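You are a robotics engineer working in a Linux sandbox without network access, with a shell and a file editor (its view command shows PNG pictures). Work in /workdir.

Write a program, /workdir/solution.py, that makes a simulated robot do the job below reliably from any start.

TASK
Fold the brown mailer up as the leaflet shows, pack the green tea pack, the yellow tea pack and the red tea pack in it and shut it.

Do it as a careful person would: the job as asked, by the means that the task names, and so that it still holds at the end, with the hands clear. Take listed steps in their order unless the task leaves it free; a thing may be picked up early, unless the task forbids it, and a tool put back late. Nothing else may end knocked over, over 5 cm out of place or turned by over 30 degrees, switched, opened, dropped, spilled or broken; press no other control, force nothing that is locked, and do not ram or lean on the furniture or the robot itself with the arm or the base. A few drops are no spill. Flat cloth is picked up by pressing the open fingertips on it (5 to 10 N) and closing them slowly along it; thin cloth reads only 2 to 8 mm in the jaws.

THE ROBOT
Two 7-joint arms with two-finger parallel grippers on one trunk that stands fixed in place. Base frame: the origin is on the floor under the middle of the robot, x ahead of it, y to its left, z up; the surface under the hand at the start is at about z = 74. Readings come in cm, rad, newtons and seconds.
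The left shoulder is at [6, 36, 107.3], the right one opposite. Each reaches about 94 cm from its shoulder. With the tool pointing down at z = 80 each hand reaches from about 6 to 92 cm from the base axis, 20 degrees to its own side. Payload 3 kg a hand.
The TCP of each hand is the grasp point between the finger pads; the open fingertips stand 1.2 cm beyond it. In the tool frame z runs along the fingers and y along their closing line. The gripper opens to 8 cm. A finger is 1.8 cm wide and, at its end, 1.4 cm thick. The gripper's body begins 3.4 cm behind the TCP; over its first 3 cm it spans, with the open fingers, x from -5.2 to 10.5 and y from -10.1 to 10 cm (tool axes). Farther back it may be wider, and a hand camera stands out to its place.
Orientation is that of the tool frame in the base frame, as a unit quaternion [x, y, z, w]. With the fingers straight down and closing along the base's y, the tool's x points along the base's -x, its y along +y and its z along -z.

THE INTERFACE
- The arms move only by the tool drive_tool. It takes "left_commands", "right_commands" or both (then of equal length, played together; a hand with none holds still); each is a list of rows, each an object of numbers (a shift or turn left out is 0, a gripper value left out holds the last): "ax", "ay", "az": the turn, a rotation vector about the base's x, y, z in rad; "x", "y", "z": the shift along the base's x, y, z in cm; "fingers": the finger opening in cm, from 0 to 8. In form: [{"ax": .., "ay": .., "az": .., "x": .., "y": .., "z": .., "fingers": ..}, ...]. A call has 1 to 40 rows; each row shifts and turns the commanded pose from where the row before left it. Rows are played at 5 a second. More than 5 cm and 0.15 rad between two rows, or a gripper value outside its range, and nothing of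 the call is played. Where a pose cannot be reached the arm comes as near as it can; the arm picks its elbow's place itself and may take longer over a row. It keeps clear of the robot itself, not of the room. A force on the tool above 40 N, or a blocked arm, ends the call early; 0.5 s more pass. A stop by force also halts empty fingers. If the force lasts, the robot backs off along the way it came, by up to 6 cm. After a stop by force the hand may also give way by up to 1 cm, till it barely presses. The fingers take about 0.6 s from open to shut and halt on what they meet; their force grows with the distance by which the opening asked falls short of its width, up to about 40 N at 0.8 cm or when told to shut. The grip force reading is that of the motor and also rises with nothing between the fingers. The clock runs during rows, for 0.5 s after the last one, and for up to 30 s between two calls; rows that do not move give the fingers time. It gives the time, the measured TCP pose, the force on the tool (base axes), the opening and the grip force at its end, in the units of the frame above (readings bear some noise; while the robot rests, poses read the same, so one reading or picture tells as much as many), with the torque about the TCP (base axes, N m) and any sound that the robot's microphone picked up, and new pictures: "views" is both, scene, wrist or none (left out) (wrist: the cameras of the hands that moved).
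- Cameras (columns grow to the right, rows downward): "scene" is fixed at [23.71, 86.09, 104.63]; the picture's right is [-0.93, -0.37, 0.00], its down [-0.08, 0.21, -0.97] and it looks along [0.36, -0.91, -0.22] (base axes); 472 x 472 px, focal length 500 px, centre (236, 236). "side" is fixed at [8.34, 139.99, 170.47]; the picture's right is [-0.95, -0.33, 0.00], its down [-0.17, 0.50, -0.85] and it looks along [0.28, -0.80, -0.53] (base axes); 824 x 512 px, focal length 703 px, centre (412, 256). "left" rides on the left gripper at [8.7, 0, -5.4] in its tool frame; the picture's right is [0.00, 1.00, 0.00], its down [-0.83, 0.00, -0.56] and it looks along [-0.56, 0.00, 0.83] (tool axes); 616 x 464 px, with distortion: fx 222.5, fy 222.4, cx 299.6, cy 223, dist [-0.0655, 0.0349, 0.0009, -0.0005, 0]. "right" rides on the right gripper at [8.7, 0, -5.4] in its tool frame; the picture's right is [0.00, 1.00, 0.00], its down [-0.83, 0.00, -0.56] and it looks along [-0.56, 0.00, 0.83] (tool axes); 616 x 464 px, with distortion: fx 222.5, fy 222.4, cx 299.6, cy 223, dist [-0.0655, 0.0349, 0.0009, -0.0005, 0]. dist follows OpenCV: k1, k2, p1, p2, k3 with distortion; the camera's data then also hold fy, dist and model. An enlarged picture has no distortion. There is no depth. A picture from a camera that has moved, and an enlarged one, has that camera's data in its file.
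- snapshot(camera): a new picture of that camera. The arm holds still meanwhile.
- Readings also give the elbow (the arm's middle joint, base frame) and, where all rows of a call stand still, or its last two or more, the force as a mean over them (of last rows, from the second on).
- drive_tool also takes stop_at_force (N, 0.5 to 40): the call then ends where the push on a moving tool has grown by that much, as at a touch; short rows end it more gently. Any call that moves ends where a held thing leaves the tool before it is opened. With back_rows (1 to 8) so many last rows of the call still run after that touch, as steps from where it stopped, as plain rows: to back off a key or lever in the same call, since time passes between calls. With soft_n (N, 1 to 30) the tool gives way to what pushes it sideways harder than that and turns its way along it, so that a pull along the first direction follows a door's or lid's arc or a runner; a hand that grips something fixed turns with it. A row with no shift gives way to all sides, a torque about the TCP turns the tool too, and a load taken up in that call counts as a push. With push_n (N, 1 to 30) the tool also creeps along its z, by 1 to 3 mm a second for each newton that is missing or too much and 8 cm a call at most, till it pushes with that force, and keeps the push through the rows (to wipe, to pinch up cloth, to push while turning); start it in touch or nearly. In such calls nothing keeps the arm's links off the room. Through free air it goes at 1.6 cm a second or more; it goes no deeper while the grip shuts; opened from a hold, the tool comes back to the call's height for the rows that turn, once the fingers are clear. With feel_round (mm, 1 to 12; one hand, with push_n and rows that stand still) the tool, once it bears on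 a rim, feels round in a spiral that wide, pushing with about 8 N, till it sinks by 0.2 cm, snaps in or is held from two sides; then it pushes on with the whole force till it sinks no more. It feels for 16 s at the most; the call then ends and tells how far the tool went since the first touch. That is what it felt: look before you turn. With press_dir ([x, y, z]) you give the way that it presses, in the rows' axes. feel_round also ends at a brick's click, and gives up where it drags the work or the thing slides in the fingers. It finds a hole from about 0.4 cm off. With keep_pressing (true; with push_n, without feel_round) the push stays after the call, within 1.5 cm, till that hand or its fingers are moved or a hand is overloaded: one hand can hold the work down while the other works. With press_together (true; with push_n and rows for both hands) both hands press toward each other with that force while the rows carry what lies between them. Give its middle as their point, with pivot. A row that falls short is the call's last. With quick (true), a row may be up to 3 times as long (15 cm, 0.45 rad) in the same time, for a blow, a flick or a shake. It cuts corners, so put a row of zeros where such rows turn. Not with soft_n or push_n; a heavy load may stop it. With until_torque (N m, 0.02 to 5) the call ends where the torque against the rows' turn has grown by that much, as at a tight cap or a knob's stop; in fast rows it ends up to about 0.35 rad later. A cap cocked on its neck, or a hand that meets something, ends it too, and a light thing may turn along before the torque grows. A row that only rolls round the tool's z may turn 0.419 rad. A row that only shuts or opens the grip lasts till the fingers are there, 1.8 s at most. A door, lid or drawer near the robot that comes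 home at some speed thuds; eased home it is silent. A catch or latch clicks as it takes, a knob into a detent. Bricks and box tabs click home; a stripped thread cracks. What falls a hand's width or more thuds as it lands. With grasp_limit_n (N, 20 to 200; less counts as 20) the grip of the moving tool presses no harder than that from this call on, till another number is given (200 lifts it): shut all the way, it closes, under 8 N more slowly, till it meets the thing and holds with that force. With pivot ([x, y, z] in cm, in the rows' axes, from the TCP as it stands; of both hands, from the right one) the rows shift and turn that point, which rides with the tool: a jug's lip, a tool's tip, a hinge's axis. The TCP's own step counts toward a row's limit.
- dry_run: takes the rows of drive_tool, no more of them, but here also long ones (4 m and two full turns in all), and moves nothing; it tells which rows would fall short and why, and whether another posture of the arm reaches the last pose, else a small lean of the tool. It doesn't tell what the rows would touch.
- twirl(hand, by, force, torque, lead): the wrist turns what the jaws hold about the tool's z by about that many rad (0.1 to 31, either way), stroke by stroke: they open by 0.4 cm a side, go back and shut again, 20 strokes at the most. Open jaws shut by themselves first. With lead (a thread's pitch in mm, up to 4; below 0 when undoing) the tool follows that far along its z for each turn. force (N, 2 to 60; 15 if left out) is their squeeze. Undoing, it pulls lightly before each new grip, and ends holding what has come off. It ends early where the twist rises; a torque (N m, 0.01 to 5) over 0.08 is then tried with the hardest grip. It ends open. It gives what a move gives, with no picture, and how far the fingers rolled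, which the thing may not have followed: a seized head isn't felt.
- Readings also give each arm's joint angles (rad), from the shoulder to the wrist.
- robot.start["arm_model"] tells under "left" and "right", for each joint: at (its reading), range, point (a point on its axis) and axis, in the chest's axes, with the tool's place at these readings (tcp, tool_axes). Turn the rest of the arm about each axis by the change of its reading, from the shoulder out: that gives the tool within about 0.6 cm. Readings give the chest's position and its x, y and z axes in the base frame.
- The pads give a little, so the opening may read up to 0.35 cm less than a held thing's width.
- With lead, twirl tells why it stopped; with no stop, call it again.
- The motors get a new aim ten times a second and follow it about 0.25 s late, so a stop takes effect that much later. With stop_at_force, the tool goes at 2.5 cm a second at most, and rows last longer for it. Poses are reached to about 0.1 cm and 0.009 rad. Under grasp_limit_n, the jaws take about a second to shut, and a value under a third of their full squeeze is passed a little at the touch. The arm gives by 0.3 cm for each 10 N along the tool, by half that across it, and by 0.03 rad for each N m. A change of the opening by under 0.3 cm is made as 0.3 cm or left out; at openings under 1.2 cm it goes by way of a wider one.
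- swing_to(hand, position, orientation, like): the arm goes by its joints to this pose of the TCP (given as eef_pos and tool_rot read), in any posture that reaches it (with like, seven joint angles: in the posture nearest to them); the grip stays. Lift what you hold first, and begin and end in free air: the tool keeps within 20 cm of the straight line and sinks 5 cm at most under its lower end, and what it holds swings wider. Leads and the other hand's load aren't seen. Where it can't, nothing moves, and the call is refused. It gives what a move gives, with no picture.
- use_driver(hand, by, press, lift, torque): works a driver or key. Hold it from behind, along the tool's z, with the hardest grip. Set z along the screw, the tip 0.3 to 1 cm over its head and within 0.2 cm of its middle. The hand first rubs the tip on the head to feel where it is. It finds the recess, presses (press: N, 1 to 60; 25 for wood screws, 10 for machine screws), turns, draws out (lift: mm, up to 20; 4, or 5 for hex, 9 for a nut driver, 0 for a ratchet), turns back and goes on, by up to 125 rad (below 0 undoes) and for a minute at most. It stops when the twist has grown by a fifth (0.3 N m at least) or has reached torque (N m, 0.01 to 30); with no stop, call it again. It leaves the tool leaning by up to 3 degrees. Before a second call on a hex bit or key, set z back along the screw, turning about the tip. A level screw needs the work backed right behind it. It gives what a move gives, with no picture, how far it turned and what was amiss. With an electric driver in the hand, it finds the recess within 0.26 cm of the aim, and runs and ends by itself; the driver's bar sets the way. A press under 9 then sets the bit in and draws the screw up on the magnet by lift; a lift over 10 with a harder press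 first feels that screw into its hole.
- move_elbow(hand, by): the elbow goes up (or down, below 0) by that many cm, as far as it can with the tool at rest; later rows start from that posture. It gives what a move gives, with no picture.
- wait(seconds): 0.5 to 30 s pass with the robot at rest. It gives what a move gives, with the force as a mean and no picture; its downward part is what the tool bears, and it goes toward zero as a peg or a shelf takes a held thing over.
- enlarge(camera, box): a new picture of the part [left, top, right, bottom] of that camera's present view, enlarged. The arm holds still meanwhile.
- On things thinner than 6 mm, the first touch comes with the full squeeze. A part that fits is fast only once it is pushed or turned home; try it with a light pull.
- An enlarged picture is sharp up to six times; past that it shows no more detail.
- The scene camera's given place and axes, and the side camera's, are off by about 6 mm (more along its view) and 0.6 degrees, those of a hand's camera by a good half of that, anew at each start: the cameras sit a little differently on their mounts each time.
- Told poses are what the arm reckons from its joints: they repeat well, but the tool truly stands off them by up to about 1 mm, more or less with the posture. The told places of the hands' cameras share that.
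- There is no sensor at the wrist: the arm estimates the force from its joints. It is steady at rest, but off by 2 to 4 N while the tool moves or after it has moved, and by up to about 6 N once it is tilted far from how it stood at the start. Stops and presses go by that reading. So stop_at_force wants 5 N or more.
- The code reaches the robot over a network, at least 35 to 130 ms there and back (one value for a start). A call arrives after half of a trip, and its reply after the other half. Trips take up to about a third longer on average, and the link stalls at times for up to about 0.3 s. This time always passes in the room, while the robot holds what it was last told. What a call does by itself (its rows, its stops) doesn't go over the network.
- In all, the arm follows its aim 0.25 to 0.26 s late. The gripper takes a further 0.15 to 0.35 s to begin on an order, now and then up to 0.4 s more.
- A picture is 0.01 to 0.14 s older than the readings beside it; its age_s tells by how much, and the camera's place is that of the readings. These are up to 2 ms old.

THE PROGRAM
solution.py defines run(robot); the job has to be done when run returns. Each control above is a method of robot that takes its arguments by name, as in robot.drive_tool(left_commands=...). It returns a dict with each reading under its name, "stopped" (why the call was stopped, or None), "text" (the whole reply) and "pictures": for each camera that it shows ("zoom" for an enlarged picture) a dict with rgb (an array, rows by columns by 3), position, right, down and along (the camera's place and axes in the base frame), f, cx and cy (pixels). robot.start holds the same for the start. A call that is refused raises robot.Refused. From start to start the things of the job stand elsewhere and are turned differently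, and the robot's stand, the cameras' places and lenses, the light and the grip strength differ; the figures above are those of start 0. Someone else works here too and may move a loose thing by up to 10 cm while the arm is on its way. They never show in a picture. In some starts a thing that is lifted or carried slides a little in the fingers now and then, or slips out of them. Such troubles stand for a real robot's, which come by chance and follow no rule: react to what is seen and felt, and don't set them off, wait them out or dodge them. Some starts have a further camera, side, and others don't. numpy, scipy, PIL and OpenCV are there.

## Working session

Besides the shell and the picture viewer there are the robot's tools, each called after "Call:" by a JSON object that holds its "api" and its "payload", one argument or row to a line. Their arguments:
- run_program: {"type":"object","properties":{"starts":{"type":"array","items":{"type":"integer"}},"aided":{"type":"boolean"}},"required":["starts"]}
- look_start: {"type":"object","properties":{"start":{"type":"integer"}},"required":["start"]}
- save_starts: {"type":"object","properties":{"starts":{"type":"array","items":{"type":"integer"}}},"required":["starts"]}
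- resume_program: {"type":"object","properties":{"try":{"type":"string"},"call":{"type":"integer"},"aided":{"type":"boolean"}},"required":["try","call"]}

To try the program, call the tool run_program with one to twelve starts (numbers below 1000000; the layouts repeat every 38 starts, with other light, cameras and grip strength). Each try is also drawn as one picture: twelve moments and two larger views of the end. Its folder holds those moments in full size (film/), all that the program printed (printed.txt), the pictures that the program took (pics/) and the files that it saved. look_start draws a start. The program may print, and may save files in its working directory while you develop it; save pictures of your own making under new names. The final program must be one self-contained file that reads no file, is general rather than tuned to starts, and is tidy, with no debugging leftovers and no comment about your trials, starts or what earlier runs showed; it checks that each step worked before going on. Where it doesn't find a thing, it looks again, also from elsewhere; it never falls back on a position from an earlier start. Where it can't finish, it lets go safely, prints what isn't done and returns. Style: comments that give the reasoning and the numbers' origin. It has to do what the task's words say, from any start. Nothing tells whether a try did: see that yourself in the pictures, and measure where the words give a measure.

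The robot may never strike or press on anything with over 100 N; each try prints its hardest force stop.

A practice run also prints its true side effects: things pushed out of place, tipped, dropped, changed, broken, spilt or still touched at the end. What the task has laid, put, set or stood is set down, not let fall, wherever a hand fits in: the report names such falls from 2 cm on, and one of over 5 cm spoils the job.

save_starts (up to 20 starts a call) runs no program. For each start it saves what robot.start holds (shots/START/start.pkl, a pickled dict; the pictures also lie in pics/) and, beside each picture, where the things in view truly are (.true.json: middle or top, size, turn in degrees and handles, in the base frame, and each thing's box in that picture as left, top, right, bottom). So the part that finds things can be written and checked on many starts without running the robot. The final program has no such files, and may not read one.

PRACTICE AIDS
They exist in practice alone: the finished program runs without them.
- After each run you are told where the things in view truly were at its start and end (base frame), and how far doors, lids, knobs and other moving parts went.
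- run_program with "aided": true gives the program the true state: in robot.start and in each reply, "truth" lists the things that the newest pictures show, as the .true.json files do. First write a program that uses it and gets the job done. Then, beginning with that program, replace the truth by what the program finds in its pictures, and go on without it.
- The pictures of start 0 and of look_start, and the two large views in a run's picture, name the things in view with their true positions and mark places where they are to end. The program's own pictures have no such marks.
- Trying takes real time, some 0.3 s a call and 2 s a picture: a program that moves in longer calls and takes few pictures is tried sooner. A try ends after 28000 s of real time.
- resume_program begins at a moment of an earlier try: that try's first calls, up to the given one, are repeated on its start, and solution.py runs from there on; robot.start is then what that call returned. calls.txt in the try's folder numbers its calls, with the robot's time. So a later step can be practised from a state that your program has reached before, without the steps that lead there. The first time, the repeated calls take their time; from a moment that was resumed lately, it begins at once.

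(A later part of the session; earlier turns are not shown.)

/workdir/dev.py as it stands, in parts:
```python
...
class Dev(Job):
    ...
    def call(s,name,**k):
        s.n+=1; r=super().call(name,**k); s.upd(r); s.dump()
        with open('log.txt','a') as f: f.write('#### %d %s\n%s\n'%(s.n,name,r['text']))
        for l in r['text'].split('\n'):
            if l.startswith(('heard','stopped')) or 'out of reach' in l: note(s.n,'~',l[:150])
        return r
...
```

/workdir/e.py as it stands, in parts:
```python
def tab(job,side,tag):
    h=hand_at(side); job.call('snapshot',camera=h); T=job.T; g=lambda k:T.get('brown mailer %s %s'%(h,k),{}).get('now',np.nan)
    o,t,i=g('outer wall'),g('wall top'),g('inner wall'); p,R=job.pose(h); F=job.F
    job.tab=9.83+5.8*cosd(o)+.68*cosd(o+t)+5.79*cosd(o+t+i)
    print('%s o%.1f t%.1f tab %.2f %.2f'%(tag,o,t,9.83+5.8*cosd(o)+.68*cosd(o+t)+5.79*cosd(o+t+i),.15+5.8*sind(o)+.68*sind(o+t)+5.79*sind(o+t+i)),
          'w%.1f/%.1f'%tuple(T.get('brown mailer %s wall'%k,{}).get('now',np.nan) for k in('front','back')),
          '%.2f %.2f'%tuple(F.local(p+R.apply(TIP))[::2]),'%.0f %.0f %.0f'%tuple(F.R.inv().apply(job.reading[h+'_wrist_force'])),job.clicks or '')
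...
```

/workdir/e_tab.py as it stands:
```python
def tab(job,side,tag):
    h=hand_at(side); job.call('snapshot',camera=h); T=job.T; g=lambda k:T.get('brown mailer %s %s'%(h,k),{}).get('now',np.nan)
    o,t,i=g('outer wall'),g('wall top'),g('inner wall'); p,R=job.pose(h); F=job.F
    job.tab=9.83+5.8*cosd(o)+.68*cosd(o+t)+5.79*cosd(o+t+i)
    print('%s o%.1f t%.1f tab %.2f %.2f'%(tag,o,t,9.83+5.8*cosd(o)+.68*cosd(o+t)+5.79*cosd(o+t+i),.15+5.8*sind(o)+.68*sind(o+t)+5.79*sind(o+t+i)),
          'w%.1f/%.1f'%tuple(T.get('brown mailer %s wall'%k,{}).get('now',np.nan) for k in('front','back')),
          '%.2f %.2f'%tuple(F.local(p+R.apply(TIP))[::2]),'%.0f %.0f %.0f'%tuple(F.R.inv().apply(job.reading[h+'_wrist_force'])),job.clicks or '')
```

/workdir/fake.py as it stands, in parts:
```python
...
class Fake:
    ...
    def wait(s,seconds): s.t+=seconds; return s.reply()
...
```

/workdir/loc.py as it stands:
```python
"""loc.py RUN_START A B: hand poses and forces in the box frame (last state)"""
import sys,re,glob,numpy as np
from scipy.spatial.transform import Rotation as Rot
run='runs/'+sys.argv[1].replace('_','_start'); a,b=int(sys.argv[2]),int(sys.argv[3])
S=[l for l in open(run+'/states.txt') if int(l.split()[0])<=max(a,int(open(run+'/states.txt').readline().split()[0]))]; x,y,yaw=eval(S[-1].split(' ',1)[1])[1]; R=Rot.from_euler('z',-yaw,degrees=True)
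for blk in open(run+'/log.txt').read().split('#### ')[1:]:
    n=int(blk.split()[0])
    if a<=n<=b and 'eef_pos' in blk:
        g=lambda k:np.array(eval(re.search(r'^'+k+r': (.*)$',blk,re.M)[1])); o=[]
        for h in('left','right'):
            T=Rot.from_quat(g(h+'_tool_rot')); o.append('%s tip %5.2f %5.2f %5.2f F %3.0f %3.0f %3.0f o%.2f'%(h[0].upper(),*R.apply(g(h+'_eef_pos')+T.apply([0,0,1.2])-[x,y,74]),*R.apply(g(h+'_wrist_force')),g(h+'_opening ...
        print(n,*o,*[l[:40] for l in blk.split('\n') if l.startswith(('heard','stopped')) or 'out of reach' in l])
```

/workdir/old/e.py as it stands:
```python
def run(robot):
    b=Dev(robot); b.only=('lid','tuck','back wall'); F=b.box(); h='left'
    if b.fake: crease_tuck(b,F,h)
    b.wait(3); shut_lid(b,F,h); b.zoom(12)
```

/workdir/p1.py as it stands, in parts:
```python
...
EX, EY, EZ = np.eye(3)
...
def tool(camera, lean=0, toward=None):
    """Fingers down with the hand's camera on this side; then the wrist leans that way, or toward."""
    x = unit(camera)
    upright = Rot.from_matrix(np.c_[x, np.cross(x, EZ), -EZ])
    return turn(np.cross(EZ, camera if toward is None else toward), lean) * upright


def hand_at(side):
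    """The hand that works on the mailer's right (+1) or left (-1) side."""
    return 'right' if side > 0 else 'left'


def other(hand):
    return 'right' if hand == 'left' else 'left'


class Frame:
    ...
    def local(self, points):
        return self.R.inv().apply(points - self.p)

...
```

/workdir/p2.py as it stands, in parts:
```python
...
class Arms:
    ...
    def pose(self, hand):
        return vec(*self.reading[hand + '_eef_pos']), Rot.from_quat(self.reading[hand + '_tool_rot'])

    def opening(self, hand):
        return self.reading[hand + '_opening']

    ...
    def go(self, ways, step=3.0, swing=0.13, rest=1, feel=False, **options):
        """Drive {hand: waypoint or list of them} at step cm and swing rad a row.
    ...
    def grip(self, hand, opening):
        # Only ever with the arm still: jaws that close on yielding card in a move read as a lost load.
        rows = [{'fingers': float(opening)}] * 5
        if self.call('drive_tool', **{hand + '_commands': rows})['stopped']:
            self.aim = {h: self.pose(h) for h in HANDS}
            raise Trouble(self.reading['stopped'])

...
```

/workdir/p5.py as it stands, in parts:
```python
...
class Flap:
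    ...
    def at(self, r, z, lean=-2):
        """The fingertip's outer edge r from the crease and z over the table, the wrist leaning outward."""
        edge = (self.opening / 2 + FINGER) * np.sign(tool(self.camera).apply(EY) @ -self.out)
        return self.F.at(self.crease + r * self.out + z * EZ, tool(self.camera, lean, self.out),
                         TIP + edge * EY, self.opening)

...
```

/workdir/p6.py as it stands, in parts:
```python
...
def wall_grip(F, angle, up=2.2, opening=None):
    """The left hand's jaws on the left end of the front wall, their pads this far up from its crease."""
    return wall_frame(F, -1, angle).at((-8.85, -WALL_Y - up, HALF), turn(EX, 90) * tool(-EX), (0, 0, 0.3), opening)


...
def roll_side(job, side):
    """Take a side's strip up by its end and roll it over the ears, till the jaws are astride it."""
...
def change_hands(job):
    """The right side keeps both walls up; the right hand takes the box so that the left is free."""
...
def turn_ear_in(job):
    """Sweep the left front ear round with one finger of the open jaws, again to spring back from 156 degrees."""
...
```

Call:
{"api": "resume_program", "payload": {
  "try": "097_start6",
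  "call": 201,
  "aided": true
}}

```text
start 6: the program ran to its end; ended at 394 s after 33 calls; force stops 0; side effects: parcel front is still touched; parcel left front ear is still touched; parcel right side is still touched; parcel right inner is still touched; parcel right roll is still touched; picture: runs/103_start6/film.png
truly, at the start (base frame, cm): brown mailer middle [49.6, 1.2, 74.1], turned -103.0 degrees; green tea pack middle [72.7, 20.3, 75.5], turned -153.0 degrees; brown mailer inside top [50.0, 1.1, 74.3], turned -103.0 degrees; yellow tea pack middle [58.1, -29.8, 75.5], turned 71.0 degrees; red tea pack middle [75.8, -21.0, 75.5], turned -172.0 degrees; brown mailer right inner wall middle [45.3, -17.5, 74.1], turned to 0.0 degrees (shut 90.0, open 0.0); brown mailer left inner wall middle [53.8, 19.9, 74.1], turned to 0.0 degrees (shut 90.0, open 0.0); brown mailer right wall top middle [46.0, -14.4, 74.1], turned to 0.0 degrees (shut 90.0, open 0.0); brown mailer left wall top middle [53.1, 16.8, 74.1], turned to 0.0 degrees (shut 90.0, open 0.0); brown mailer right back ear middle [55.4, -12.5, 74.1], turned to 0.0 degrees (shut 90.0, open 0.0); brown mailer right outer wall middle [46.8, -11.2, 74.1], turned to -0.0 degrees (shut 90.0, open 0.0); brown mailer left back ear middle [60.7, 11.1, 74.1], turned to 0.0 degrees (shut 90.0, open 0.0); brown mailer left outer wall middle [52.4, 13.7, 74.1], turned to -0.0 degrees (shut 90.0, open 0.0); brown mailer right lid wing middle [64.3, -13.2, 74.1], turned to 0.0 degrees (shut 90.0, open 0.0); brown mailer left lid wing middle [69.1, 7.9, 74.1], turned to 0.0 degrees (shut 90.0, open 0.0); brown mailer right front ear middle [38.4, -8.7, 74.1], turned to -0.0 degrees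 (shut 90.0, open 0.0)
truly, at the end (base frame, cm): brown mailer middle [51.4, 0.0, 74.1], turned -104.0 degrees; green tea pack middle [75.7, 24.0, 75.5], turned -153.0 degrees; brown mailer inside top [51.8, -0.1, 74.3], turned -104.0 degrees; yellow tea pack middle [58.9, -33.1, 75.5], turned 71.0 degrees; brown mailer right outer wall middle [49.0, -9.6, 77.1], turned to 90.0 degrees (shut 90.0, open 0.0); brown mailer right inner wall middle [49.1, -8.9, 77.3], turned to 105.5 degrees (shut 90.0, open 0.0); brown mailer right front ear middle [45.8, -8.4, 76.9], turned to 89.6 degrees (shut 90.0, open 0.0); brown mailer left front ear middle [48.7, 13.2, 76.9], turned to -0.3 degrees (shut 90.0, open 0.0); brown mailer right wall top middle [49.0, -9.2, 80.0], turned to 74.7 degrees (shut 90.0, open 0.0); brown mailer left outer wall middle [54.6, 12.3, 74.2], turned to 0.5 degrees (shut 90.0, open 0.0); brown mailer front wall middle [45.7, 1.4, 77.0], turned to 89.6 degrees (shut 90.0, open 0.0); brown mailer left wall top middle [55.4, 15.4, 74.2], turned to -0.0 degrees (shut 90.0, open 0.0); brown mailer left back ear middle [57.3, 8.2, 77.2], turned to 91.1 degrees (shut 90.0, open 0.0); brown mailer back wall middle [57.4, -1.6, 77.0], turned to 83.1 degrees (shut 90.0, open 0.0); brown mailer right lid wing middle [55.8, -12.3, 85.7], turned to 0.1 degrees (shut 90.0, open 0.0); brown mailer left inner wall middle [56.2, 18.5, 74.2], turned to 0.0 degrees (shut 90.0, open 0.0)
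truly, parts that move: brown mailer right inner wall turns from 90 (shut) to 0 (open) degrees: 0 at the start, 0 to 114.9 on the way, 105.5 at the end; brown mailer left inner wall turns from 90 (shut) to 0 (open) degrees: 0 at the start, 0 to 0 on the way, 0 at the end; brown mailer right wall top turns from 90 (shut) to 0 (open) degrees: 0 at the start, 0 to 74.7 on the way, 74.7 at the end; brown mailer left wall top turns from 90 (shut) to 0 (open) degrees: 0 at the start, 0 to 0 on the way, -0 at the end; brown mailer right back ear turns from 90 (shut) to 0 (open) degrees: 0 at the start, 0 to 0 on the way, 0 at the end; brown mailer right outer wall turns from 90 (shut) to 0 (open) degrees: -0 at the start, -0 to 90.4 on the way, 90 at the end; brown mailer left back ear turns from 90 (shut) to 0 (open) degrees: 0 at the start, 0 to 92.8 on the way, 91.1 at the end; brown mailer left outer wall turns from 90 (shut) to 0 (open) degrees: -0 at the start, -0 to 0.5 on the way, 0.5 at the end
start o89.8 t69.2 tab 5.98 1.39 w91.5/87.6 9.61 2.60 2 -1 2 
wall93 o89.7 t69.3 tab 5.92 1.44 w91.5/87.4 9.59 2.59 2 -2 1 
wall91 o87.1 t69.7 tab 5.97 1.62 w91.1/83.8 9.59 2.60 2 -2 1 
wall89 o87.2 t69.4 tab 5.97 1.61 w89.3/83.5 9.60 2.59 2 -2 1 
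g2 o89.1 t65.0 tab 7.94 0.62 w89.5/81.4 9.33 2.04 -0 -1 -0 
9.45 g0.70/0.92 o90.2 t64.9 tab 9.18 0.45 w89.6/82.2 9.60 2.05 6 0 0 
  z1.80 /0.92 o90.3 t64.9 tab 9.19 0.45 w89.6/82.4 9.59 2.03 7 -3 8 
  z1.60 /0.92 o90.4 t64.9 tab 9.19 0.44 w89.6/82.5 9.59 2.00 7 -3 10 
  z1.45 /0.92 o90.3 t64.9 tab 9.19 0.45 w89.6/82.5 9.58 1.84 6 1 10 
  z1.30 /0.92 o90.3 t64.9 tab 9.19 0.45 w89.6/82.6 9.53 1.75 7 -1 13 
  z1.15 /0.92 o90.3 t65.0 tab 9.20 0.44 w89.6/82.6 9.54 1.75 7 -1 15 
  z1.00 /0.92 o90.3 t65.9 tab 9.19 0.43 w89.6/82.7 9.54 1.74 6 -0 19 
  z0.85 /0.92 o90.2 t67.3 tab 9.19 0.42 w89.6/82.7 9.53 1.72 7 -1 22 
  z0.70 /0.92 o90.1 t69.9 tab 9.20 0.39 w89.6/82.9 9.57 1.69 8 -2 27 
  z0.50 /0.95 o90.0 t74.6 tab 9.19 0.34 w89.6/83.1 9.57 1.65 9 -3 28
```

```bash
cd /workdir && cat e_tab.py > e.py && cat >> e.py <<'E'
def run(robot):
    job=Dev(robot); side=1; hand=hand_at(side); F=job.F
    def mid(z,X=9.45,Y=-.5): return F.at((side * X, Y - 0.17 * max(0, 1.65 - z), z), tool(-EY))
    tab(job,side,'start')
    X,g=9.45,.7
    job.go({hand:mid(2.1,X)},step=.3); job.grip(hand,g); tab(job,side,'%.2f g%.2f/%.2f'%(X,g,job.opening(hand)))
    for a in (92,90.5,89):
        job.go({'left': wall_grip(F, a, 2.1)}, swing=0.05, rest=2); job.call('snapshot',camera='left'); tab(job,side,'wall%d'%a)
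    for z in (1.8,1.6,1.45,1.3,1.15,1.0,.85,.7,.5):
        job.go({hand: mid(z,X)}, step=0.1, feel=True); tab(job,side,'  z%.2f /%.2f'%(z,job.opening(hand)))
        if job.clicks: break
E
./mk res 097_start6 201 e.py
```

```text
(no output)
```

Call:
{"api": "resume_program", "payload": {
  "try": "097_start6",
  "call": 201,
  "aided": true
}}

```text
start 6: the program ran to its end; ended at 393 s after 31 calls; force stops 0; side effects: parcel front is still touched; parcel left front ear is still touched; parcel right side is still touched; parcel right inner is still touched; parcel right roll is still touched; picture: runs/104_start6/film.png
truly, at the start (base frame, cm): brown mailer middle [49.6, 1.2, 74.1], turned -103.0 degrees; green tea pack middle [72.7, 20.3, 75.5], turned -153.0 degrees; brown mailer inside top [50.0, 1.1, 74.3], turned -103.0 degrees; yellow tea pack middle [58.1, -29.8, 75.5], turned 71.0 degrees; red tea pack middle [75.8, -21.0, 75.5], turned -172.0 degrees; brown mailer right inner wall middle [45.3, -17.5, 74.1], turned to 0.0 degrees (shut 90.0, open 0.0); brown mailer left inner wall middle [53.8, 19.9, 74.1], turned to 0.0 degrees (shut 90.0, open 0.0); brown mailer right wall top middle [46.0, -14.4, 74.1], turned to 0.0 degrees (shut 90.0, open 0.0); brown mailer left wall top middle [53.1, 16.8, 74.1], turned to 0.0 degrees (shut 90.0, open 0.0); brown mailer right back ear middle [55.4, -12.5, 74.1], turned to 0.0 degrees (shut 90.0, open 0.0); brown mailer right outer wall middle [46.8, -11.2, 74.1], turned to -0.0 degrees (shut 90.0, open 0.0); brown mailer left back ear middle [60.7, 11.1, 74.1], turned to 0.0 degrees (shut 90.0, open 0.0); brown mailer left outer wall middle [52.4, 13.7, 74.1], turned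 to -0.0 degrees (shut 90.0, open 0.0); brown mailer right lid wing middle [64.3, -13.2, 74.1], turned to 0.0 degrees (shut 90.0, open 0.0); brown mailer left lid wing middle [69.1, 7.9, 74.1], turned to 0.0 degrees (shut 90.0, open 0.0); brown mailer right front ear middle [38.4, -8.7, 74.1], turned to -0.0 degrees (shut 90.0, open 0.0)
truly, at the end (base frame, cm): brown mailer middle [51.5, 0.0, 74.1], turned -104.0 degrees; green tea pack middle [75.7, 24.0, 75.5], turned -153.0 degrees; brown mailer inside top [51.9, -0.1, 74.3], turned -104.0 degrees; yellow tea pack middle [58.9, -33.1, 75.5], turned 71.0 degrees; brown mailer right outer wall middle [49.2, -9.5, 77.1], turned to 89.9 degrees (shut 90.0, open 0.0); brown mailer right inner wall middle [49.4, -8.9, 77.2], turned to 100.5 degrees (shut 90.0, open 0.0); brown mailer right front ear middle [46.1, -8.4, 76.9], turned to 89.6 degrees (shut 90.0, open 0.0); brown mailer left front ear middle [48.7, 13.2, 76.9], turned to 1.5 degrees (shut 90.0, open 0.0); brown mailer right wall top middle [49.3, -9.2, 80.0], turned to 79.9 degrees (shut 90.0, open 0.0); brown mailer left outer wall middle [54.6, 12.4, 74.2], turned to 0.5 degrees (shut 90.0, open 0.0); brown mailer front wall middle [45.8, 1.4, 77.0], turned to 89.5 degrees (shut 90.0, open 0.0); brown mailer left wall top middle [55.3, 15.6, 74.2], turned to -0.0 degrees (shut 90.0, open 0.0); brown mailer left back ear middle [57.3, 8.3, 77.2], turned to 91.1 degrees (shut 90.0, open 0.0); brown mailer back wall middle [57.6, -1.4, 77.0], turned to 83.6 degrees (shut 90.0, open 0.0); brown mailer left inner wall middle [56.1, 18.6, 74.2], turned to 0.0 degrees (shut 90.0, open 0.0); brown mailer right lid wing middle [56.0, -12.2, 85.7], turned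 to 0.1 degrees (shut 90.0, open 0.0)
truly, parts that move: brown mailer right inner wall turns from 90 (shut) to 0 (open) degrees: 0 at the start, 0 to 112.4 on the way, 100.5 at the end; brown mailer left inner wall turns from 90 (shut) to 0 (open) degrees: 0 at the start, 0 to 0 on the way, 0 at the end; brown mailer right wall top turns from 90 (shut) to 0 (open) degrees: 0 at the start, 0 to 79.9 on the way, 79.9 at the end; brown mailer left wall top turns from 90 (shut) to 0 (open) degrees: 0 at the start, 0 to 0 on the way, -0 at the end; brown mailer right back ear turns from 90 (shut) to 0 (open) degrees: 0 at the start, 0 to 0 on the way, 0 at the end; brown mailer right outer wall turns from 90 (shut) to 0 (open) degrees: -0 at the start, -0 to 90.4 on the way, 89.9 at the end; brown mailer left back ear turns from 90 (shut) to 0 (open) degrees: 0 at the start, 0 to 92.6 on the way, 91.1 at the end; brown mailer left outer wall turns from 90 (shut) to 0 (open) degrees: -0 at the start, -0 to 0.5 on the way, 0.5 at the end
start o89.8 t69.2 tab 5.98 1.39 w91.5/87.6 9.61 2.60 2 -1 2 
9.45 g0.70/0.92 o90.0 t68.8 tab 9.20 0.41 w91.5/87.3 9.58 2.02 6 -1 -1 
wall92 o90.0 t68.5 tab 9.20 0.41 w91.5/86.3 9.55 2.01 6 -1 -1 
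wall90 o90.0 t68.1 tab 9.19 0.41 w91.4/82.7 9.49 2.04 5 -1 -1 
wall89 o90.1 t67.8 tab 9.20 0.42 w90.1/82.7 9.46 2.02 3 -1 -1 
  z1.80 /0.92 o90.1 t67.6 tab 9.20 0.42 w89.7/82.7 9.49 1.91 4 -0 1 
  z1.60 /0.92 o90.1 t67.6 tab 9.20 0.42 w89.6/82.7 9.49 1.91 4 -1 7 
  z1.45 /0.92 o90.1 t67.6 tab 9.20 0.42 w89.6/82.7 9.49 1.90 5 -3 12 
  z1.30 /0.92 o90.2 t67.6 tab 9.20 0.42 w89.6/82.7 9.48 1.90 5 -3 15 
  z1.15 /0.92 o90.3 t67.6 tab 9.20 0.42 w89.6/82.7 9.45 1.80 6 -4 16 
  z1.00 /0.92 o90.4 t69.1 tab 9.19 0.40 w89.6/82.9 9.45 1.72 6 -1 18 
  z0.85 /0.92 o90.3 t71.1 tab 9.20 0.38 w89.5/83.0 9.44 1.69 6 -2 21 
  z0.70 /0.95 o90.2 t74.7 tab 9.19 0.34 w89.5/83.2 9.48 1.64 7 -3 24 
  z0.50 /0.95 o89.9 t79.9 tab 9.20 0.28 w89.5/83.6 9.46 1.59 8 -4 29 2
```

```bash
cd /workdir && cat e_tab.py > e.py && cat >> e.py <<'E'
def run(robot):
    job=Dev(robot); side=1; hand=hand_at(side); F=job.F
    def pad(X, z): return F.at((side * (X + 1.5), -0.5 - 0.17 * max(0, 1.65 - z), z), tool(-EY))
    job.grip(hand, 3)
    job.go({hand: [pad(8.2,2),pad(9.6,2.2)]}, step=0.2); tab(job,side,'pad')
    job.go({'left': wall_grip(F, 89, 2.1)}, swing=0.05, rest=2); job.call('snapshot',camera='left'); tab(job,side,'wall')
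    for z in (1.8,1.6,1.45,1.3,1.15,1.0,.85,.7,.5):
        job.go({hand: pad(9.6,z)}, step=0.1, feel=True); tab(job,side,'  z%.2f'%z)
        if job.clicks: break
E
./mk res 097_start6 201 e.py
```

```text
(no output)
```

Call:
{"api": "resume_program", "payload": {
  "try": "097_start6",
  "call": 201,
  "aided": true
}}

```text
start 6: the program ran to its end; ended at 389 s after 20 calls; force stops 0; side effects: parcel front is still touched; parcel left front ear is still touched; parcel right inner is still touched; parcel right roll is still touched; picture: runs/105_start6/film.png
truly, at the start (base frame, cm): brown mailer middle [49.6, 1.2, 74.1], turned -103.0 degrees; green tea pack middle [72.7, 20.3, 75.5], turned -153.0 degrees; brown mailer inside top [50.0, 1.1, 74.3], turned -103.0 degrees; yellow tea pack middle [58.1, -29.8, 75.5], turned 71.0 degrees; red tea pack middle [75.8, -21.0, 75.5], turned -172.0 degrees; brown mailer right inner wall middle [45.3, -17.5, 74.1], turned to 0.0 degrees (shut 90.0, open 0.0); brown mailer left inner wall middle [53.8, 19.9, 74.1], turned to 0.0 degrees (shut 90.0, open 0.0); brown mailer right wall top middle [46.0, -14.4, 74.1], turned to 0.0 degrees (shut 90.0, open 0.0); brown mailer left wall top middle [53.1, 16.8, 74.1], turned to 0.0 degrees (shut 90.0, open 0.0); brown mailer right back ear middle [55.4, -12.5, 74.1], turned to 0.0 degrees (shut 90.0, open 0.0); brown mailer right outer wall middle [46.8, -11.2, 74.1], turned to -0.0 degrees (shut 90.0, open 0.0); brown mailer left back ear middle [60.7, 11.1, 74.1], turned to 0.0 degrees (shut 90.0, open 0.0); brown mailer left outer wall middle [52.4, 13.7, 74.1], turned to -0.0 degrees (shut 90.0, open 0.0); brown mailer right lid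 wing middle [64.3, -13.2, 74.1], turned to 0.0 degrees (shut 90.0, open 0.0); brown mailer left lid wing middle [69.1, 7.9, 74.1], turned to 0.0 degrees (shut 90.0, open 0.0); brown mailer right front ear middle [38.4, -8.7, 74.1], turned to -0.0 degrees (shut 90.0, open 0.0)
truly, at the end (base frame, cm): brown mailer middle [51.3, -0.3, 74.1], turned -105.0 degrees; green tea pack middle [75.7, 24.0, 75.5], turned -153.0 degrees; brown mailer inside top [51.7, -0.4, 74.3], turned -105.0 degrees; yellow tea pack middle [58.9, -33.1, 75.5], turned 71.0 degrees; brown mailer right outer wall middle [48.8, -9.8, 77.1], turned to 89.7 degrees (shut 90.0, open 0.0); brown mailer right inner wall middle [49.0, -9.2, 77.2], turned to 100.1 degrees (shut 90.0, open 0.0); brown mailer right front ear middle [45.7, -8.7, 76.9], turned to 89.5 degrees (shut 90.0, open 0.0); brown mailer left front ear middle [48.6, 12.9, 76.9], turned to 0.8 degrees (shut 90.0, open 0.0); brown mailer right wall top middle [48.9, -9.5, 80.0], turned to 80.3 degrees (shut 90.0, open 0.0); brown mailer left outer wall middle [54.5, 12.1, 74.2], turned to 0.6 degrees (shut 90.0, open 0.0); brown mailer front wall middle [45.6, 1.2, 77.0], turned to 89.3 degrees (shut 90.0, open 0.0); brown mailer left wall top middle [55.3, 15.2, 74.2], turned to -0.0 degrees (shut 90.0, open 0.0); brown mailer left back ear middle [57.2, 7.9, 77.2], turned to 91.1 degrees (shut 90.0, open 0.0); brown mailer right lid wing middle [55.7, -12.6, 85.7], turned to 0.1 degrees (shut 90.0, open 0.0); brown mailer left inner wall middle [56.1, 18.3, 74.2], turned to 0.0 degrees (shut 90.0, open 0.0); brown mailer back wall middle [57.3, -1.8, 77.0], turned to 83.5 degrees (shut 90.0, open 0.0)
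truly, parts that move: brown mailer right inner wall turns from 90 (shut) to 0 (open) degrees: 0 at the start, 0 to 112.9 on the way, 100.1 at the end; brown mailer left inner wall turns from 90 (shut) to 0 (open) degrees: 0 at the start, 0 to 0 on the way, 0 at the end; brown mailer right wall top turns from 90 (shut) to 0 (open) degrees: 0 at the start, 0 to 80.3 on the way, 80.3 at the end; brown mailer left wall top turns from 90 (shut) to 0 (open) degrees: 0 at the start, 0 to 0 on the way, -0 at the end; brown mailer right back ear turns from 90 (shut) to 0 (open) degrees: 0 at the start, 0 to 0 on the way, 0 at the end; brown mailer right outer wall turns from 90 (shut) to 0 (open) degrees: -0 at the start, -0 to 90.1 on the way, 89.7 at the end; brown mailer left back ear turns from 90 (shut) to 0 (open) degrees: 0 at the start, 0 to 92.5 on the way, 91.1 at the end; brown mailer left outer wall turns from 90 (shut) to 0 (open) degrees: -0 at the start, -0 to 0.6 on the way, 0.6 at the end
pad o89.9 t69.3 tab 9.14 0.40 w91.5/87.5 10.87 2.15 -2 -1 -3 
wall o90.0 t68.4 tab 9.20 0.41 w91.4/87.0 10.88 2.14 -2 -3 -2 
  z1.80 o90.1 t67.1 tab 9.19 0.42 w89.8/82.6 10.91 1.83 -3 -2 -0 
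  z1.60 o90.1 t67.0 tab 9.19 0.42 w89.7/82.7 10.90 1.75 -3 -1 1 
  z1.45 o90.1 t67.1 tab 9.19 0.42 w89.6/82.7 10.89 1.74 -4 -3 5 
  z1.30 o90.1 t68.0 tab 9.20 0.41 w89.5/82.8 10.89 1.72 -2 -3 8 
  z1.15 o90.0 t69.7 tab 9.19 0.40 w89.4/82.9 10.87 1.69 -1 -3 10 
  z1.00 o90.0 t74.8 tab 9.19 0.34 w89.4/83.1 10.85 1.65 -3 -3 14 
  z0.85 o89.7 t80.3 tab 9.20 0.28 w89.3/83.5 10.85 1.57 -1 -4 21 2
```

```bash
cd /workdir && cat e_tab.py > e.py && cat >> e.py <<'E'
def run(robot):
    job=Dev(robot); side=1; hand=hand_at(side); F=job.F
    def mid(z,X=9.45,Y=-.5): return F.at((side * X, Y - 0.17 * max(0, 1.65 - z), z), tool(-EY))
    def L(tag): job.wait(.5); job.call('snapshot',camera='left'); tab(job,side,tag); print('     L',F.local(job.pose('left')[0]),(F.R.inv()*job.pose('left')[1]).apply(EZ)*57.3,F.R.inv().apply(job.reading['left_wrist_force']).round())
    X,g=9.45,.7
    job.go({hand:mid(2.1,X)},step=.3); job.grip(hand,g); L('%.2f g%.2f/%.2f'%(X,g,job.opening(hand)))
    for o in (.8,1.3):
        job.grip('left',o); L('open%.1f'%o)
    for z in (1.6,1.3,1.0,.85,.7,.5):
        job.go({hand: mid(z,X)}, step=0.1, feel=True); tab(job,side,'  z%.2f /%.2f'%(z,job.opening(hand)))
        if job.clicks: break
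    job.grip(hand,3); job.go({hand: mid(.7,X)}, step=0.1, feel=True); L('home')
    job.grip('left',0); L('pinch')
    job.go({hand: mid(2.1,X)}, step=0.2); L('up')
E
./mk res 097_start6 201 e.py
```

```text
(no output)
```

Call:
{"api": "resume_program", "payload": {
  "try": "097_start6",
  "call": 201,
  "aided": true
}}

```text
start 6: the program ran to its end; ended at 406 s after 38 calls; force stops 0; side effects: parcel front is still touched; parcel left front ear is still touched; parcel right inner is still touched; picture: runs/106_start6/film.png
truly, at the start (base frame, cm): brown mailer middle [49.6, 1.2, 74.1], turned -103.0 degrees; green tea pack middle [72.7, 20.3, 75.5], turned -153.0 degrees; brown mailer inside top [50.0, 1.1, 74.3], turned -103.0 degrees; yellow tea pack middle [58.1, -29.8, 75.5], turned 71.0 degrees; red tea pack middle [75.8, -21.0, 75.5], turned -172.0 degrees; brown mailer right inner wall middle [45.3, -17.5, 74.1], turned to 0.0 degrees (shut 90.0, open 0.0); brown mailer left inner wall middle [53.8, 19.9, 74.1], turned to 0.0 degrees (shut 90.0, open 0.0); brown mailer right wall top middle [46.0, -14.4, 74.1], turned to 0.0 degrees (shut 90.0, open 0.0); brown mailer left wall top middle [53.1, 16.8, 74.1], turned to 0.0 degrees (shut 90.0, open 0.0); brown mailer right back ear middle [55.4, -12.5, 74.1], turned to 0.0 degrees (shut 90.0, open 0.0); brown mailer right outer wall middle [46.8, -11.2, 74.1], turned to -0.0 degrees (shut 90.0, open 0.0); brown mailer left back ear middle [60.7, 11.1, 74.1], turned to 0.0 degrees (shut 90.0, open 0.0); brown mailer left outer wall middle [52.4, 13.7, 74.1], turned to -0.0 degrees (shut 90.0, open 0.0); brown mailer right lid wing middle [64.3, -13.2, 74.1],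 turned to 0.0 degrees (shut 90.0, open 0.0); brown mailer left lid wing middle [69.1, 7.9, 74.1], turned to 0.0 degrees (shut 90.0, open 0.0); brown mailer right front ear middle [38.4, -8.7, 74.1], turned to -0.0 degrees (shut 90.0, open 0.0)
truly, at the end (base frame, cm): brown mailer middle [51.6, 0.0, 74.2], turned -104.0 degrees; green tea pack middle [75.7, 24.0, 75.5], turned -153.0 degrees; brown mailer inside top [52.0, -0.1, 74.3], turned -104.0 degrees; yellow tea pack middle [58.9, -33.1, 75.5], turned 71.0 degrees; brown mailer right outer wall middle [49.1, -9.6, 77.1], turned to 88.9 degrees (shut 90.0, open 0.0); brown mailer right inner wall middle [49.4, -8.3, 77.5], turned to 97.2 degrees (shut 90.0, open 0.0); brown mailer right front ear middle [46.1, -8.4, 76.9], turned to 89.5 degrees (shut 90.0, open 0.0); brown mailer right wall top middle [49.2, -9.3, 80.1], turned to 67.8 degrees (shut 90.0, open 0.0); brown mailer left front ear middle [48.9, 13.2, 76.9], turned to -1.0 degrees (shut 90.0, open 0.0); brown mailer left outer wall middle [54.8, 12.3, 74.2], turned to 0.2 degrees (shut 90.0, open 0.0); brown mailer front wall middle [45.9, 1.4, 77.0], turned to 91.5 degrees (shut 90.0, open 0.0); brown mailer left back ear middle [57.5, 8.3, 77.3], turned to 89.4 degrees (shut 90.0, open 0.0); brown mailer left wall top middle [55.6, 15.4, 74.2], turned to -0.0 degrees (shut 90.0, open 0.0); brown mailer back wall middle [57.7, -1.6, 77.0], turned to 82.0 degrees (shut 90.0, open 0.0); brown mailer right lid wing middle [56.2, -12.4, 85.7], turned to 0.1 degrees (shut 90.0, open 0.0); brown mailer left inner wall middle [56.4, 18.5, 74.2], turned to 0.0 degrees (shut 90.0, open 0.0)
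truly, parts that move: brown mailer right inner wall turns from 90 (shut) to 0 (open) degrees: 0 at the start, 0 to 112.5 on the way, 97.2 at the end; brown mailer left inner wall turns from 90 (shut) to 0 (open) degrees: 0 at the start, 0 to 0 on the way, 0 at the end; brown mailer right wall top turns from 90 (shut) to 0 (open) degrees: 0 at the start, 0 to 75.6 on the way, 67.8 at the end; brown mailer left wall top turns from 90 (shut) to 0 (open) degrees: 0 at the start, 0 to 0 on the way, -0 at the end; brown mailer right back ear turns from 90 (shut) to 0 (open) degrees: 0 at the start, 0 to 0 on the way, 0 at the end; brown mailer right outer wall turns from 90 (shut) to 0 (open) degrees: -0 at the start, -0 to 90.1 on the way, 88.9 at the end; brown mailer left back ear turns from 90 (shut) to 0 (open) degrees: 0 at the start, 0 to 92.6 on the way, 89.4 at the end; brown mailer left outer wall turns from 90 (shut) to 0 (open) degrees: -0 at the start, -0 to 0.5 on the way, 0.2 at the end
9.45 g0.70/0.92 o90.0 t68.8 tab 9.20 0.41 w91.5/87.5 9.58 2.03 5 -2 -1 
     L [-8.8  -5.62  2.8 ] [  0.14  -3.58 -57.19] [-1.  2.  6.]
open0.8 o90.0 t67.7 tab 9.19 0.42 w82.8/82.7 9.47 2.03 3 1 -1 
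     L [-8.87 -5.64  2.87] [  0.33  -3.14 -57.21] [-1. -0.  1.]
open1.3 o90.0 t67.6 tab 9.20 0.42 w82.7/82.7 9.46 2.03 3 -0 -1 
     L [-8.86 -5.63  2.87] [  0.33  -3.14 -57.21] [0. 1. 2.]
  z1.60 /0.90 o90.0 t67.5 tab 9.20 0.42 w82.7/82.7 9.47 1.91 4 -2 7 
  z1.30 /0.90 o90.1 t67.4 tab 9.19 0.42 w82.7/82.7 9.47 1.90 6 -2 14 
  z1.00 /0.90 o90.1 t67.5 tab 9.19 0.42 w82.8/82.7 9.42 1.73 4 -1 18 
  z0.85 /0.90 o90.1 t67.8 tab 9.20 0.42 w82.8/82.8 9.42 1.73 4 -3 23 
  z0.70 /0.90 o90.1 t68.3 tab 9.19 0.41 w82.8/82.8 9.41 1.72 6 -3 26 
  z0.50 /0.92 o90.0 t69.5 tab 9.20 0.40 w82.9/82.9 9.41 1.70 5 -1 30 
home o89.1 t69.4 tab 7.61 0.66 w81.9/81.9 9.32 1.69 2 -2 24 
     L [-8.87 -5.67  2.89] [  0.33  -3.14 -57.21] [-0.  1.  1.]
pinch o88.7 t75.6 tab 7.61 0.60 w91.4/82.5 9.32 1.65 1 -2 22 
     L [-8.76 -5.58  2.92] [  0.23  -2.34 -57.25] [1. 3. 1.]
up o88.9 t67.8 tab 7.71 0.65 w91.5/82.0 9.47 2.04 2 -1 -2 
     L [-8.81 -5.6   2.94] [  0.08  -2.52 -57.24] [0. 1. 3.]
```

```bash
cd /workdir && cat nv.py; ls runs | tail -40; grep -n "BW\|>>" runs/097_start5/notes.txt | sed -n 1,60p | cut -c1-220
```

```text
"""nv.py RUN[_START] [fromcall] [-a|-m]: compact digest of each start of a run"""
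import sys,glob,re
S={'set_aside':'as','put_in':'in','fold_ear':'ear','slide_blank':'slide','raise_walls':'walls','roll_side':'roll','lock_side':'lock','change_hands':'ch','turn_ear_in':'ear4','fold_wing':'wing','start_tuck':'t1','crease_tuck':'t2','shut_lid':'shut'}
for d in sorted(glob.glob('runs/%s*'%sys.argv[1].replace('_','_start')) if '_' not in sys.argv[1] else ['runs/'+sys.argv[1].replace('_','_start')]):
    out=['## '+d[5:]]; A=int(sys.argv[2]) if len(sys.argv)>2 and sys.argv[2][0]!='-' else 0; last=None; seen={}
    for l in open(d+'/notes.txt'):
        l=re.sub(r'\s+',' ',l).replace('[ ','[').replace(' ]',']').replace(', ',',').strip(); n,k=l.split()[:2]
        if int(n)<A: continue
        if '-a' in sys.argv: out.append('\n'+l[:170]); continue
        if k=='>>': w=l.split('>> ')[1].split(); out.append('%s:%s%s'%(n,S.get(w[0],w[0].upper()),w[1][:1] if len(w)>1 and w[1][0]!='[' else ''))
        elif k=='==' and ' 1 ' in l: out.append(l.split(' 1 ')[-1])
        elif k=='confirm': out.append('c'+l.split()[2][1:] if float(l.split()[2])<.85 else '')
        elif k=='locate':
            q=float(re.search(r'q(\S+)',l)[1]); m=re.search(r'off \[(\S+) (\S+)\] (\S+)',l)
            if q<.78: out.append('q%.2f'%q)
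            if m and (max(abs(float(m[1])),abs(float(m[2])))>.3 or abs(float(m[3]))>1) and int(n)>9: out.append(m[0])
            for a,v in re.findall(r'\b([A-Z]+)=(\S+)',l):
                v=int(v)
                if abs(seen.get(a,0)-v)>2 and not (88<=v<=93 and a!='L') and not (a=='TF' and (15<=v<=20 or 50<=v<=58)): out.append('%s=%d'%(a,v))
                seen[a]=v
        elif k=='measure': out.append(l.split('measure ')[1].replace("'",'').replace(' ','') if 'lid' in l or 'wall' in l else '')
        elif k=='pack':
            m=re.search(r'off \[(\S+) (\S+)\]',l)
            out.append(l[len(n)+6:][:60] if float(re.search(r'q(\S+)',l)[1])<.7 or ' 3.0' not in l else '')
        elif k=='moved': out.append('' if '-m' not in sys.argv else l[len(n):].replace(' tea pack',''))
        elif k=='~': out.append('' if 'as much as was asked' in l else 'cc' if l.endswith('heard: click,click') else '!%s %s'%(n,re.sub(r'stopped in row \d+ |the force on the tool passed its limit at |\(the readings.*|; the commanded.*| hand','',l[len(n)+3:])[:50]))
        elif k=='drift' or k=='==' or k=='lay0.00': pass
        else: out.append(l[:200])
    print(' '.join(o for o in out if o).replace(' \n','\n'))
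082_start19
083_start12
083_start4
083_start7
084_start12
084_start19
084_start38
084_start39
084_start40
084_start41
085_start63
085_start64
086_start38
087_start38
088_start40
089_start38
090_start38
091_start40
092_start40
093_start38
094_start38
095_start38
096_start38
097_start10
097_start11
097_start14
097_start16
097_start5
097_start6
097_start8
097_start9
098_start6
099_start6
100_start6
101_start6
102_start40
103_start6
104_start6
105_start6
106_start6
11:16 >> set_aside green
22:32 >> set_aside yellow
33:48 >> fold_ear [(1, -1), (1, 1), (-1, 1)]
44:72 >> slide_blank [(1, -1)]
55:89 >> fold_ear [(1, 1), (-1, 1)]
65:114 >> fold_ear [(-1, 1)]
76:139 >> raise_walls
79:172 >> roll_side 1
81:186 >> lock_side 1
83:205 >> change_hands
84:216 >> turn_ear_in
85:226 >> roll_side -1
87:240 >> lock_side -1
92:257 >> put_in green
103:281 >> put_in yellow
117:311 >> put_in red
129:337 >> fold_wing 1
135:363 >> fold_wing -1
144:389 >> start_tuck
155:409 >> crease_tuck
162:425 >> shut_lid
```

```bash
cd /workdir && for r in 097_start5 097_start9 084_start39; do echo $r; grep "locate" runs/$r/notes.txt | tail -14 | cut -c1-200 | awk 'NR%3==1'; done; cat old/c11/p6.py | sed -n 78,105p; python loc.py 097_5 186 205 | cut -c1-150
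```

```text
097_start5
114 locate q0.97 [51.36  0.47] -104.2 off [-0.01 -0.07] 0.2 RBE=90 RFE=89
139 locate q0.97 [51.34  0.18] -104.6 off [-0.01 -0.04] -0.4 LBE=92 RBE=90 RFE=89
309 locate q0.90 [51.39  0.1 ] -104.4 off [ 0.02 -0.09] 0.4 lid=-1 LFE=90 LOW=90 LWT=88 RBE=90 RFE=90 RIW=91 ROW=90 RWT=88
363 locate q0.88 [51.36 -0.05] -104.0 off [ 0.07 -0.04] -0.0 lid=-1 LFE=90 LOW=90 LWT=88 RBE=90 RFE=90 RIW=91 RLW=92 ROW=90 RWT=88
425 locate q0.89 [53.87 -0.74] -104.0 off [-0.02 -0.08] -0.0 lid=2 LFE=90 LLW=93 LWT=88 L=2 RBE=90 RFE=90 RIW=91 RLW=92 ROW=90 RWT=88 TF=54
097_start9
133 locate q0.93 [51.11  0.07] -104.9 off [-0.02 -0.02] -0.1 RBE=90 RFE=90
158 locate q0.93 [51.18 -0.1 ] -105.4 off [ 0.02 -0.08] 0.4 LBE=92 RBE=90 RFE=90
328 locate q0.85 [51.38 -0.24] -105.5 off [ 0.01 -0.18] 0.5 lid=-0 LFE=90 LOW=90 LWT=90 RBE=90 RFE=90 RIW=91 ROW=90 RWT=88
382 locate q0.88 [51.62 -0.44] -105.5 off [-0.01 -0.13] 0.5 lid=1 LFE=90 LOW=90 LWT=90 RBE=90 RFE=90 RIW=91 RLW=92 ROW=90 RWT=88
444 locate q0.83 [54.87 -1.5 ] -105.1 off [-0.08 -0.09] 0.1 lid=2 LFE=90 LLW=92 LWT=90 RBE=90 RFE=90 RIW=91 RLW=92 ROW=90 RWT=88 TF=53
084_start39
129 locate q0.93 [49.21  0.41] -104.7 off [ 0.04 -0.1 ] -0.3 RBE=91 RFE=90
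154 locate q0.95 [49.22  0.25] -105.1 off [ 0.08 -0.1 ] 0.1 LBE=92 RBE=91 RFE=90
328 locate q0.95 [49.43  0.5 ] -104.4 off [ 0.03 -0.13] 0.4 lid=-1 LFE=90 LIW=90 LOW=90 LWT=90 RBE=90 RFE=90 RIW=89 ROW=90 RWT=91
382 locate q0.95 [49.7   0.27] -104.1 off [-0.   -0.11] 0.1 lid=1 LFE=90 LIW=90 LOW=90 LWT=90 RBE=90 RFE=90 RIW=89 RLW=91 ROW=90 RWT=91
444 locate q0.89 [52.38 -0.45] -104.2 off [-0.03 -0.09] 0.2 lid=1 LFE=90 LLW=93 LWT=89 RBE=90 RFE=90 RIW=89 RLW=91 ROW=90 RWT=91 TF=55
def lock_side(job, side):
    """Set the inner wall against the ears and press it down, till its two tabs click into the floor's slots."""
    hand, F = hand_at(side), job.F

    def pad(X, z):
        """The inner finger's pad at X, with the jaws 3 cm apart. Pressing bends the arm backward."""
        return F.at((side * (X + 1.5), -0.5 - 0.17 * max(0, 1.65 - z), z), tool(-EY))

    job.grip(hand, 3)
    job.clicks = 0
    for ease, depth in ((0.45, 0.15), (0.25, 0.05), (0.65, 0.05), (0.45, -0.1), (0.1, -0.1)):
        # The wall ends up at X = 9; the two arms give 0.1 cm a newton, so 10 is a push of 10 N.
        job.go({hand: pad(8.2, 2)}, step=0.3)
        job.go({hand: pad(10, 2.3)}, step=0.15, rest=2)
        # The gripper's body meets the top strip at 1.65 and presses 26 N harder for each cm more. Once
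        # friction holds the tabs over their slots the finger lets off, for they need a straight 32 N.
        job.go({hand: [pad(9.8, 1.7), pad(9.8, 1)]}, step=0.1)
        job.go({hand: [pad(9.7 - ease, 0.85), pad(9.7 - ease, depth)]}, step=0.1, rest=4, feel=True)
        job.go({hand: [pad(9.3, 1.7), pad(8.5, 2.6)]}, step=0.3, rest=2)
        job.resync(hand)
        if job.clicks > 1:
            break
    if not job.clicks:
        raise Trouble(f'the tabs on the {hand} have not clicked home')
    job.grip(hand, 6)
    job.angles.update({(name, side): 90 for name in ('outer', 'top', 'inner')})


186 L tip -8.78 -5.67  1.60 F  -1   1   4 o0.28 R tip  9.55 -0.37  2.63 F  -3  -1   2 o5.96
187 L tip -8.77 -5.67  1.61 F  -0   1   4 o0.28 R tip  9.47 -0.39  2.13 F  -3  -1   2 o5.96
188 L tip -8.78 -5.63  1.63 F  -2   1   4 o0.28 R tip  9.54 -0.42  2.06 F  -2  -0   0 o0.88
189 L tip -8.77 -5.66  1.42 F   0   3  -1 o0.28 R tip  9.55 -0.46  1.89 F   3  -8  30 o0.88
190 L tip -8.75 -5.64  1.62 F  -1   0   5 o0.28 R tip  9.54 -0.51  2.02 F  -3   1   0 o3.00
191 L tip -8.75 -5.65  1.61 F  -1   1   6 o0.28 R tip  9.51 -0.36  2.09 F  -1   1  -1 o3.00
192 L tip -8.79 -5.64  1.62 F  -2   1   6 o0.28 R tip  9.54 -0.38  2.09 F   1   0   0 o0.92
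193 L tip -8.79 -5.71  1.42 F  -2   3   1 o0.28 R tip  9.49 -0.36  1.71 F   6  -4  30 o0.92
194 L tip -8.79 -5.72  1.57 F  -1   0   6 o0.28 R tip  9.51 -0.42  1.85 F  -1   1   0 o3.00
195 L tip -8.77 -5.72  1.58 F  -0  -0   5 o0.28 R tip  9.48 -0.41  2.14 F  -1   2  -1 o3.00
196 L tip -8.79 -5.62  1.64 F  -1   1   6 o0.28 R tip  9.56 -0.41  2.11 F   1   0  -2 o0.92
197 L tip -8.77 -5.68  1.43 F   0   3   0 o0.28 R tip  9.52 -0.44  1.63 F   3  -2  29 o0.92
198 L tip -8.77 -5.69  1.61 F  -1   1   7 o0.28 R tip  9.55 -0.48  1.78 F  -2   1  -2 o3.04
199 L tip -8.76 -5.70  1.62 F  -1   2   7 o0.28 R tip  9.53 -0.48  2.05 F  -1   0  -2 o3.04 heard: click, click
200 L tip -8.75 -5.70  1.62 F  -1   1   7 o0.28 R tip  9.57 -0.46  2.06 F   1  -2  -1 o0.96
201 L tip -8.79 -5.71  1.45 F  -1   3   0 o0.28 R tip  9.53 -0.46  1.48 F   4  -6  29 o0.96
202 L tip -8.79 -5.68  1.62 F  -1   1   6 o0.28 R tip  9.55 -0.48  1.66 F   0   0  -0 o2.96
203 L tip -8.79 -5.73  1.44 F  -0   1   1 o0.28 R tip  9.46 -0.55  1.48 F   3  -7  23 o2.96
204 L tip -8.79 -5.71  1.64 F  -3  -1   7 o0.28 R tip  9.55 -0.35  2.20 F  -1  -1  -2 o2.96
205 L tip -8.77 -5.71  1.64 F  -1   0   6 o0.28 R tip  9.56 -0.36  2.21 F  -1  -1  -2 o5.96
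```

```bash
cd /workdir && cat e_tab.py > e.py && cat >> e.py <<'E'
def run(robot):
    job=Dev(robot); side=1; hand=hand_at(side); F=job.F
    def pad(X, z): return F.at((side * (X + 1.5), -0.5 - 0.17 * max(0, 1.65 - z), z), tool(-EY))
    def W(tag): job.call('snapshot',camera=other(hand_at(side))); tab(job,side,tag)
    job.go({'left': wall_grip(F, 89, 2.1)}, swing=0.05, rest=2)
    job.grip(hand, 3)
    job.go({hand: [pad(8.2,2),pad(9.6,2.2)]}, step=0.2); W('pad')
    for z in (1.3,1.0,.7,.4):
        job.go({hand: pad(9.6,z)}, step=0.1, feel=True); W('  z%.2f'%z)
    job.go({hand: [pad(9.3, 1.7), pad(8.5, 2.6)]}, step=0.3, rest=2); W('off')
    job.grip(hand, 6); job.angles.update({(name, side): 90 for name in ('outer', 'top', 'inner')})
    change_hands(job); W('changed')
    turn_ear_in(job); W('ear')
    roll_side(job,-1); side=-1; W('rolled'); hand='left'
    job.grip(hand, 3)
    job.go({hand: [pad(8.2,2),pad(9.6,2.2)]}, step=0.2); W('pad')
    for z in (1.3,1.0,.7,.4):
        job.go({hand: pad(9.6,z)}, step=0.1, feel=True); W('  z%.2f'%z)
    job.go({hand: [pad(9.3, 1.7), pad(8.5, 2.6)]}, step=0.3, rest=2); W('off')
E
./mk res 097_start6 201 e.py
```

```text
(no output)
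```

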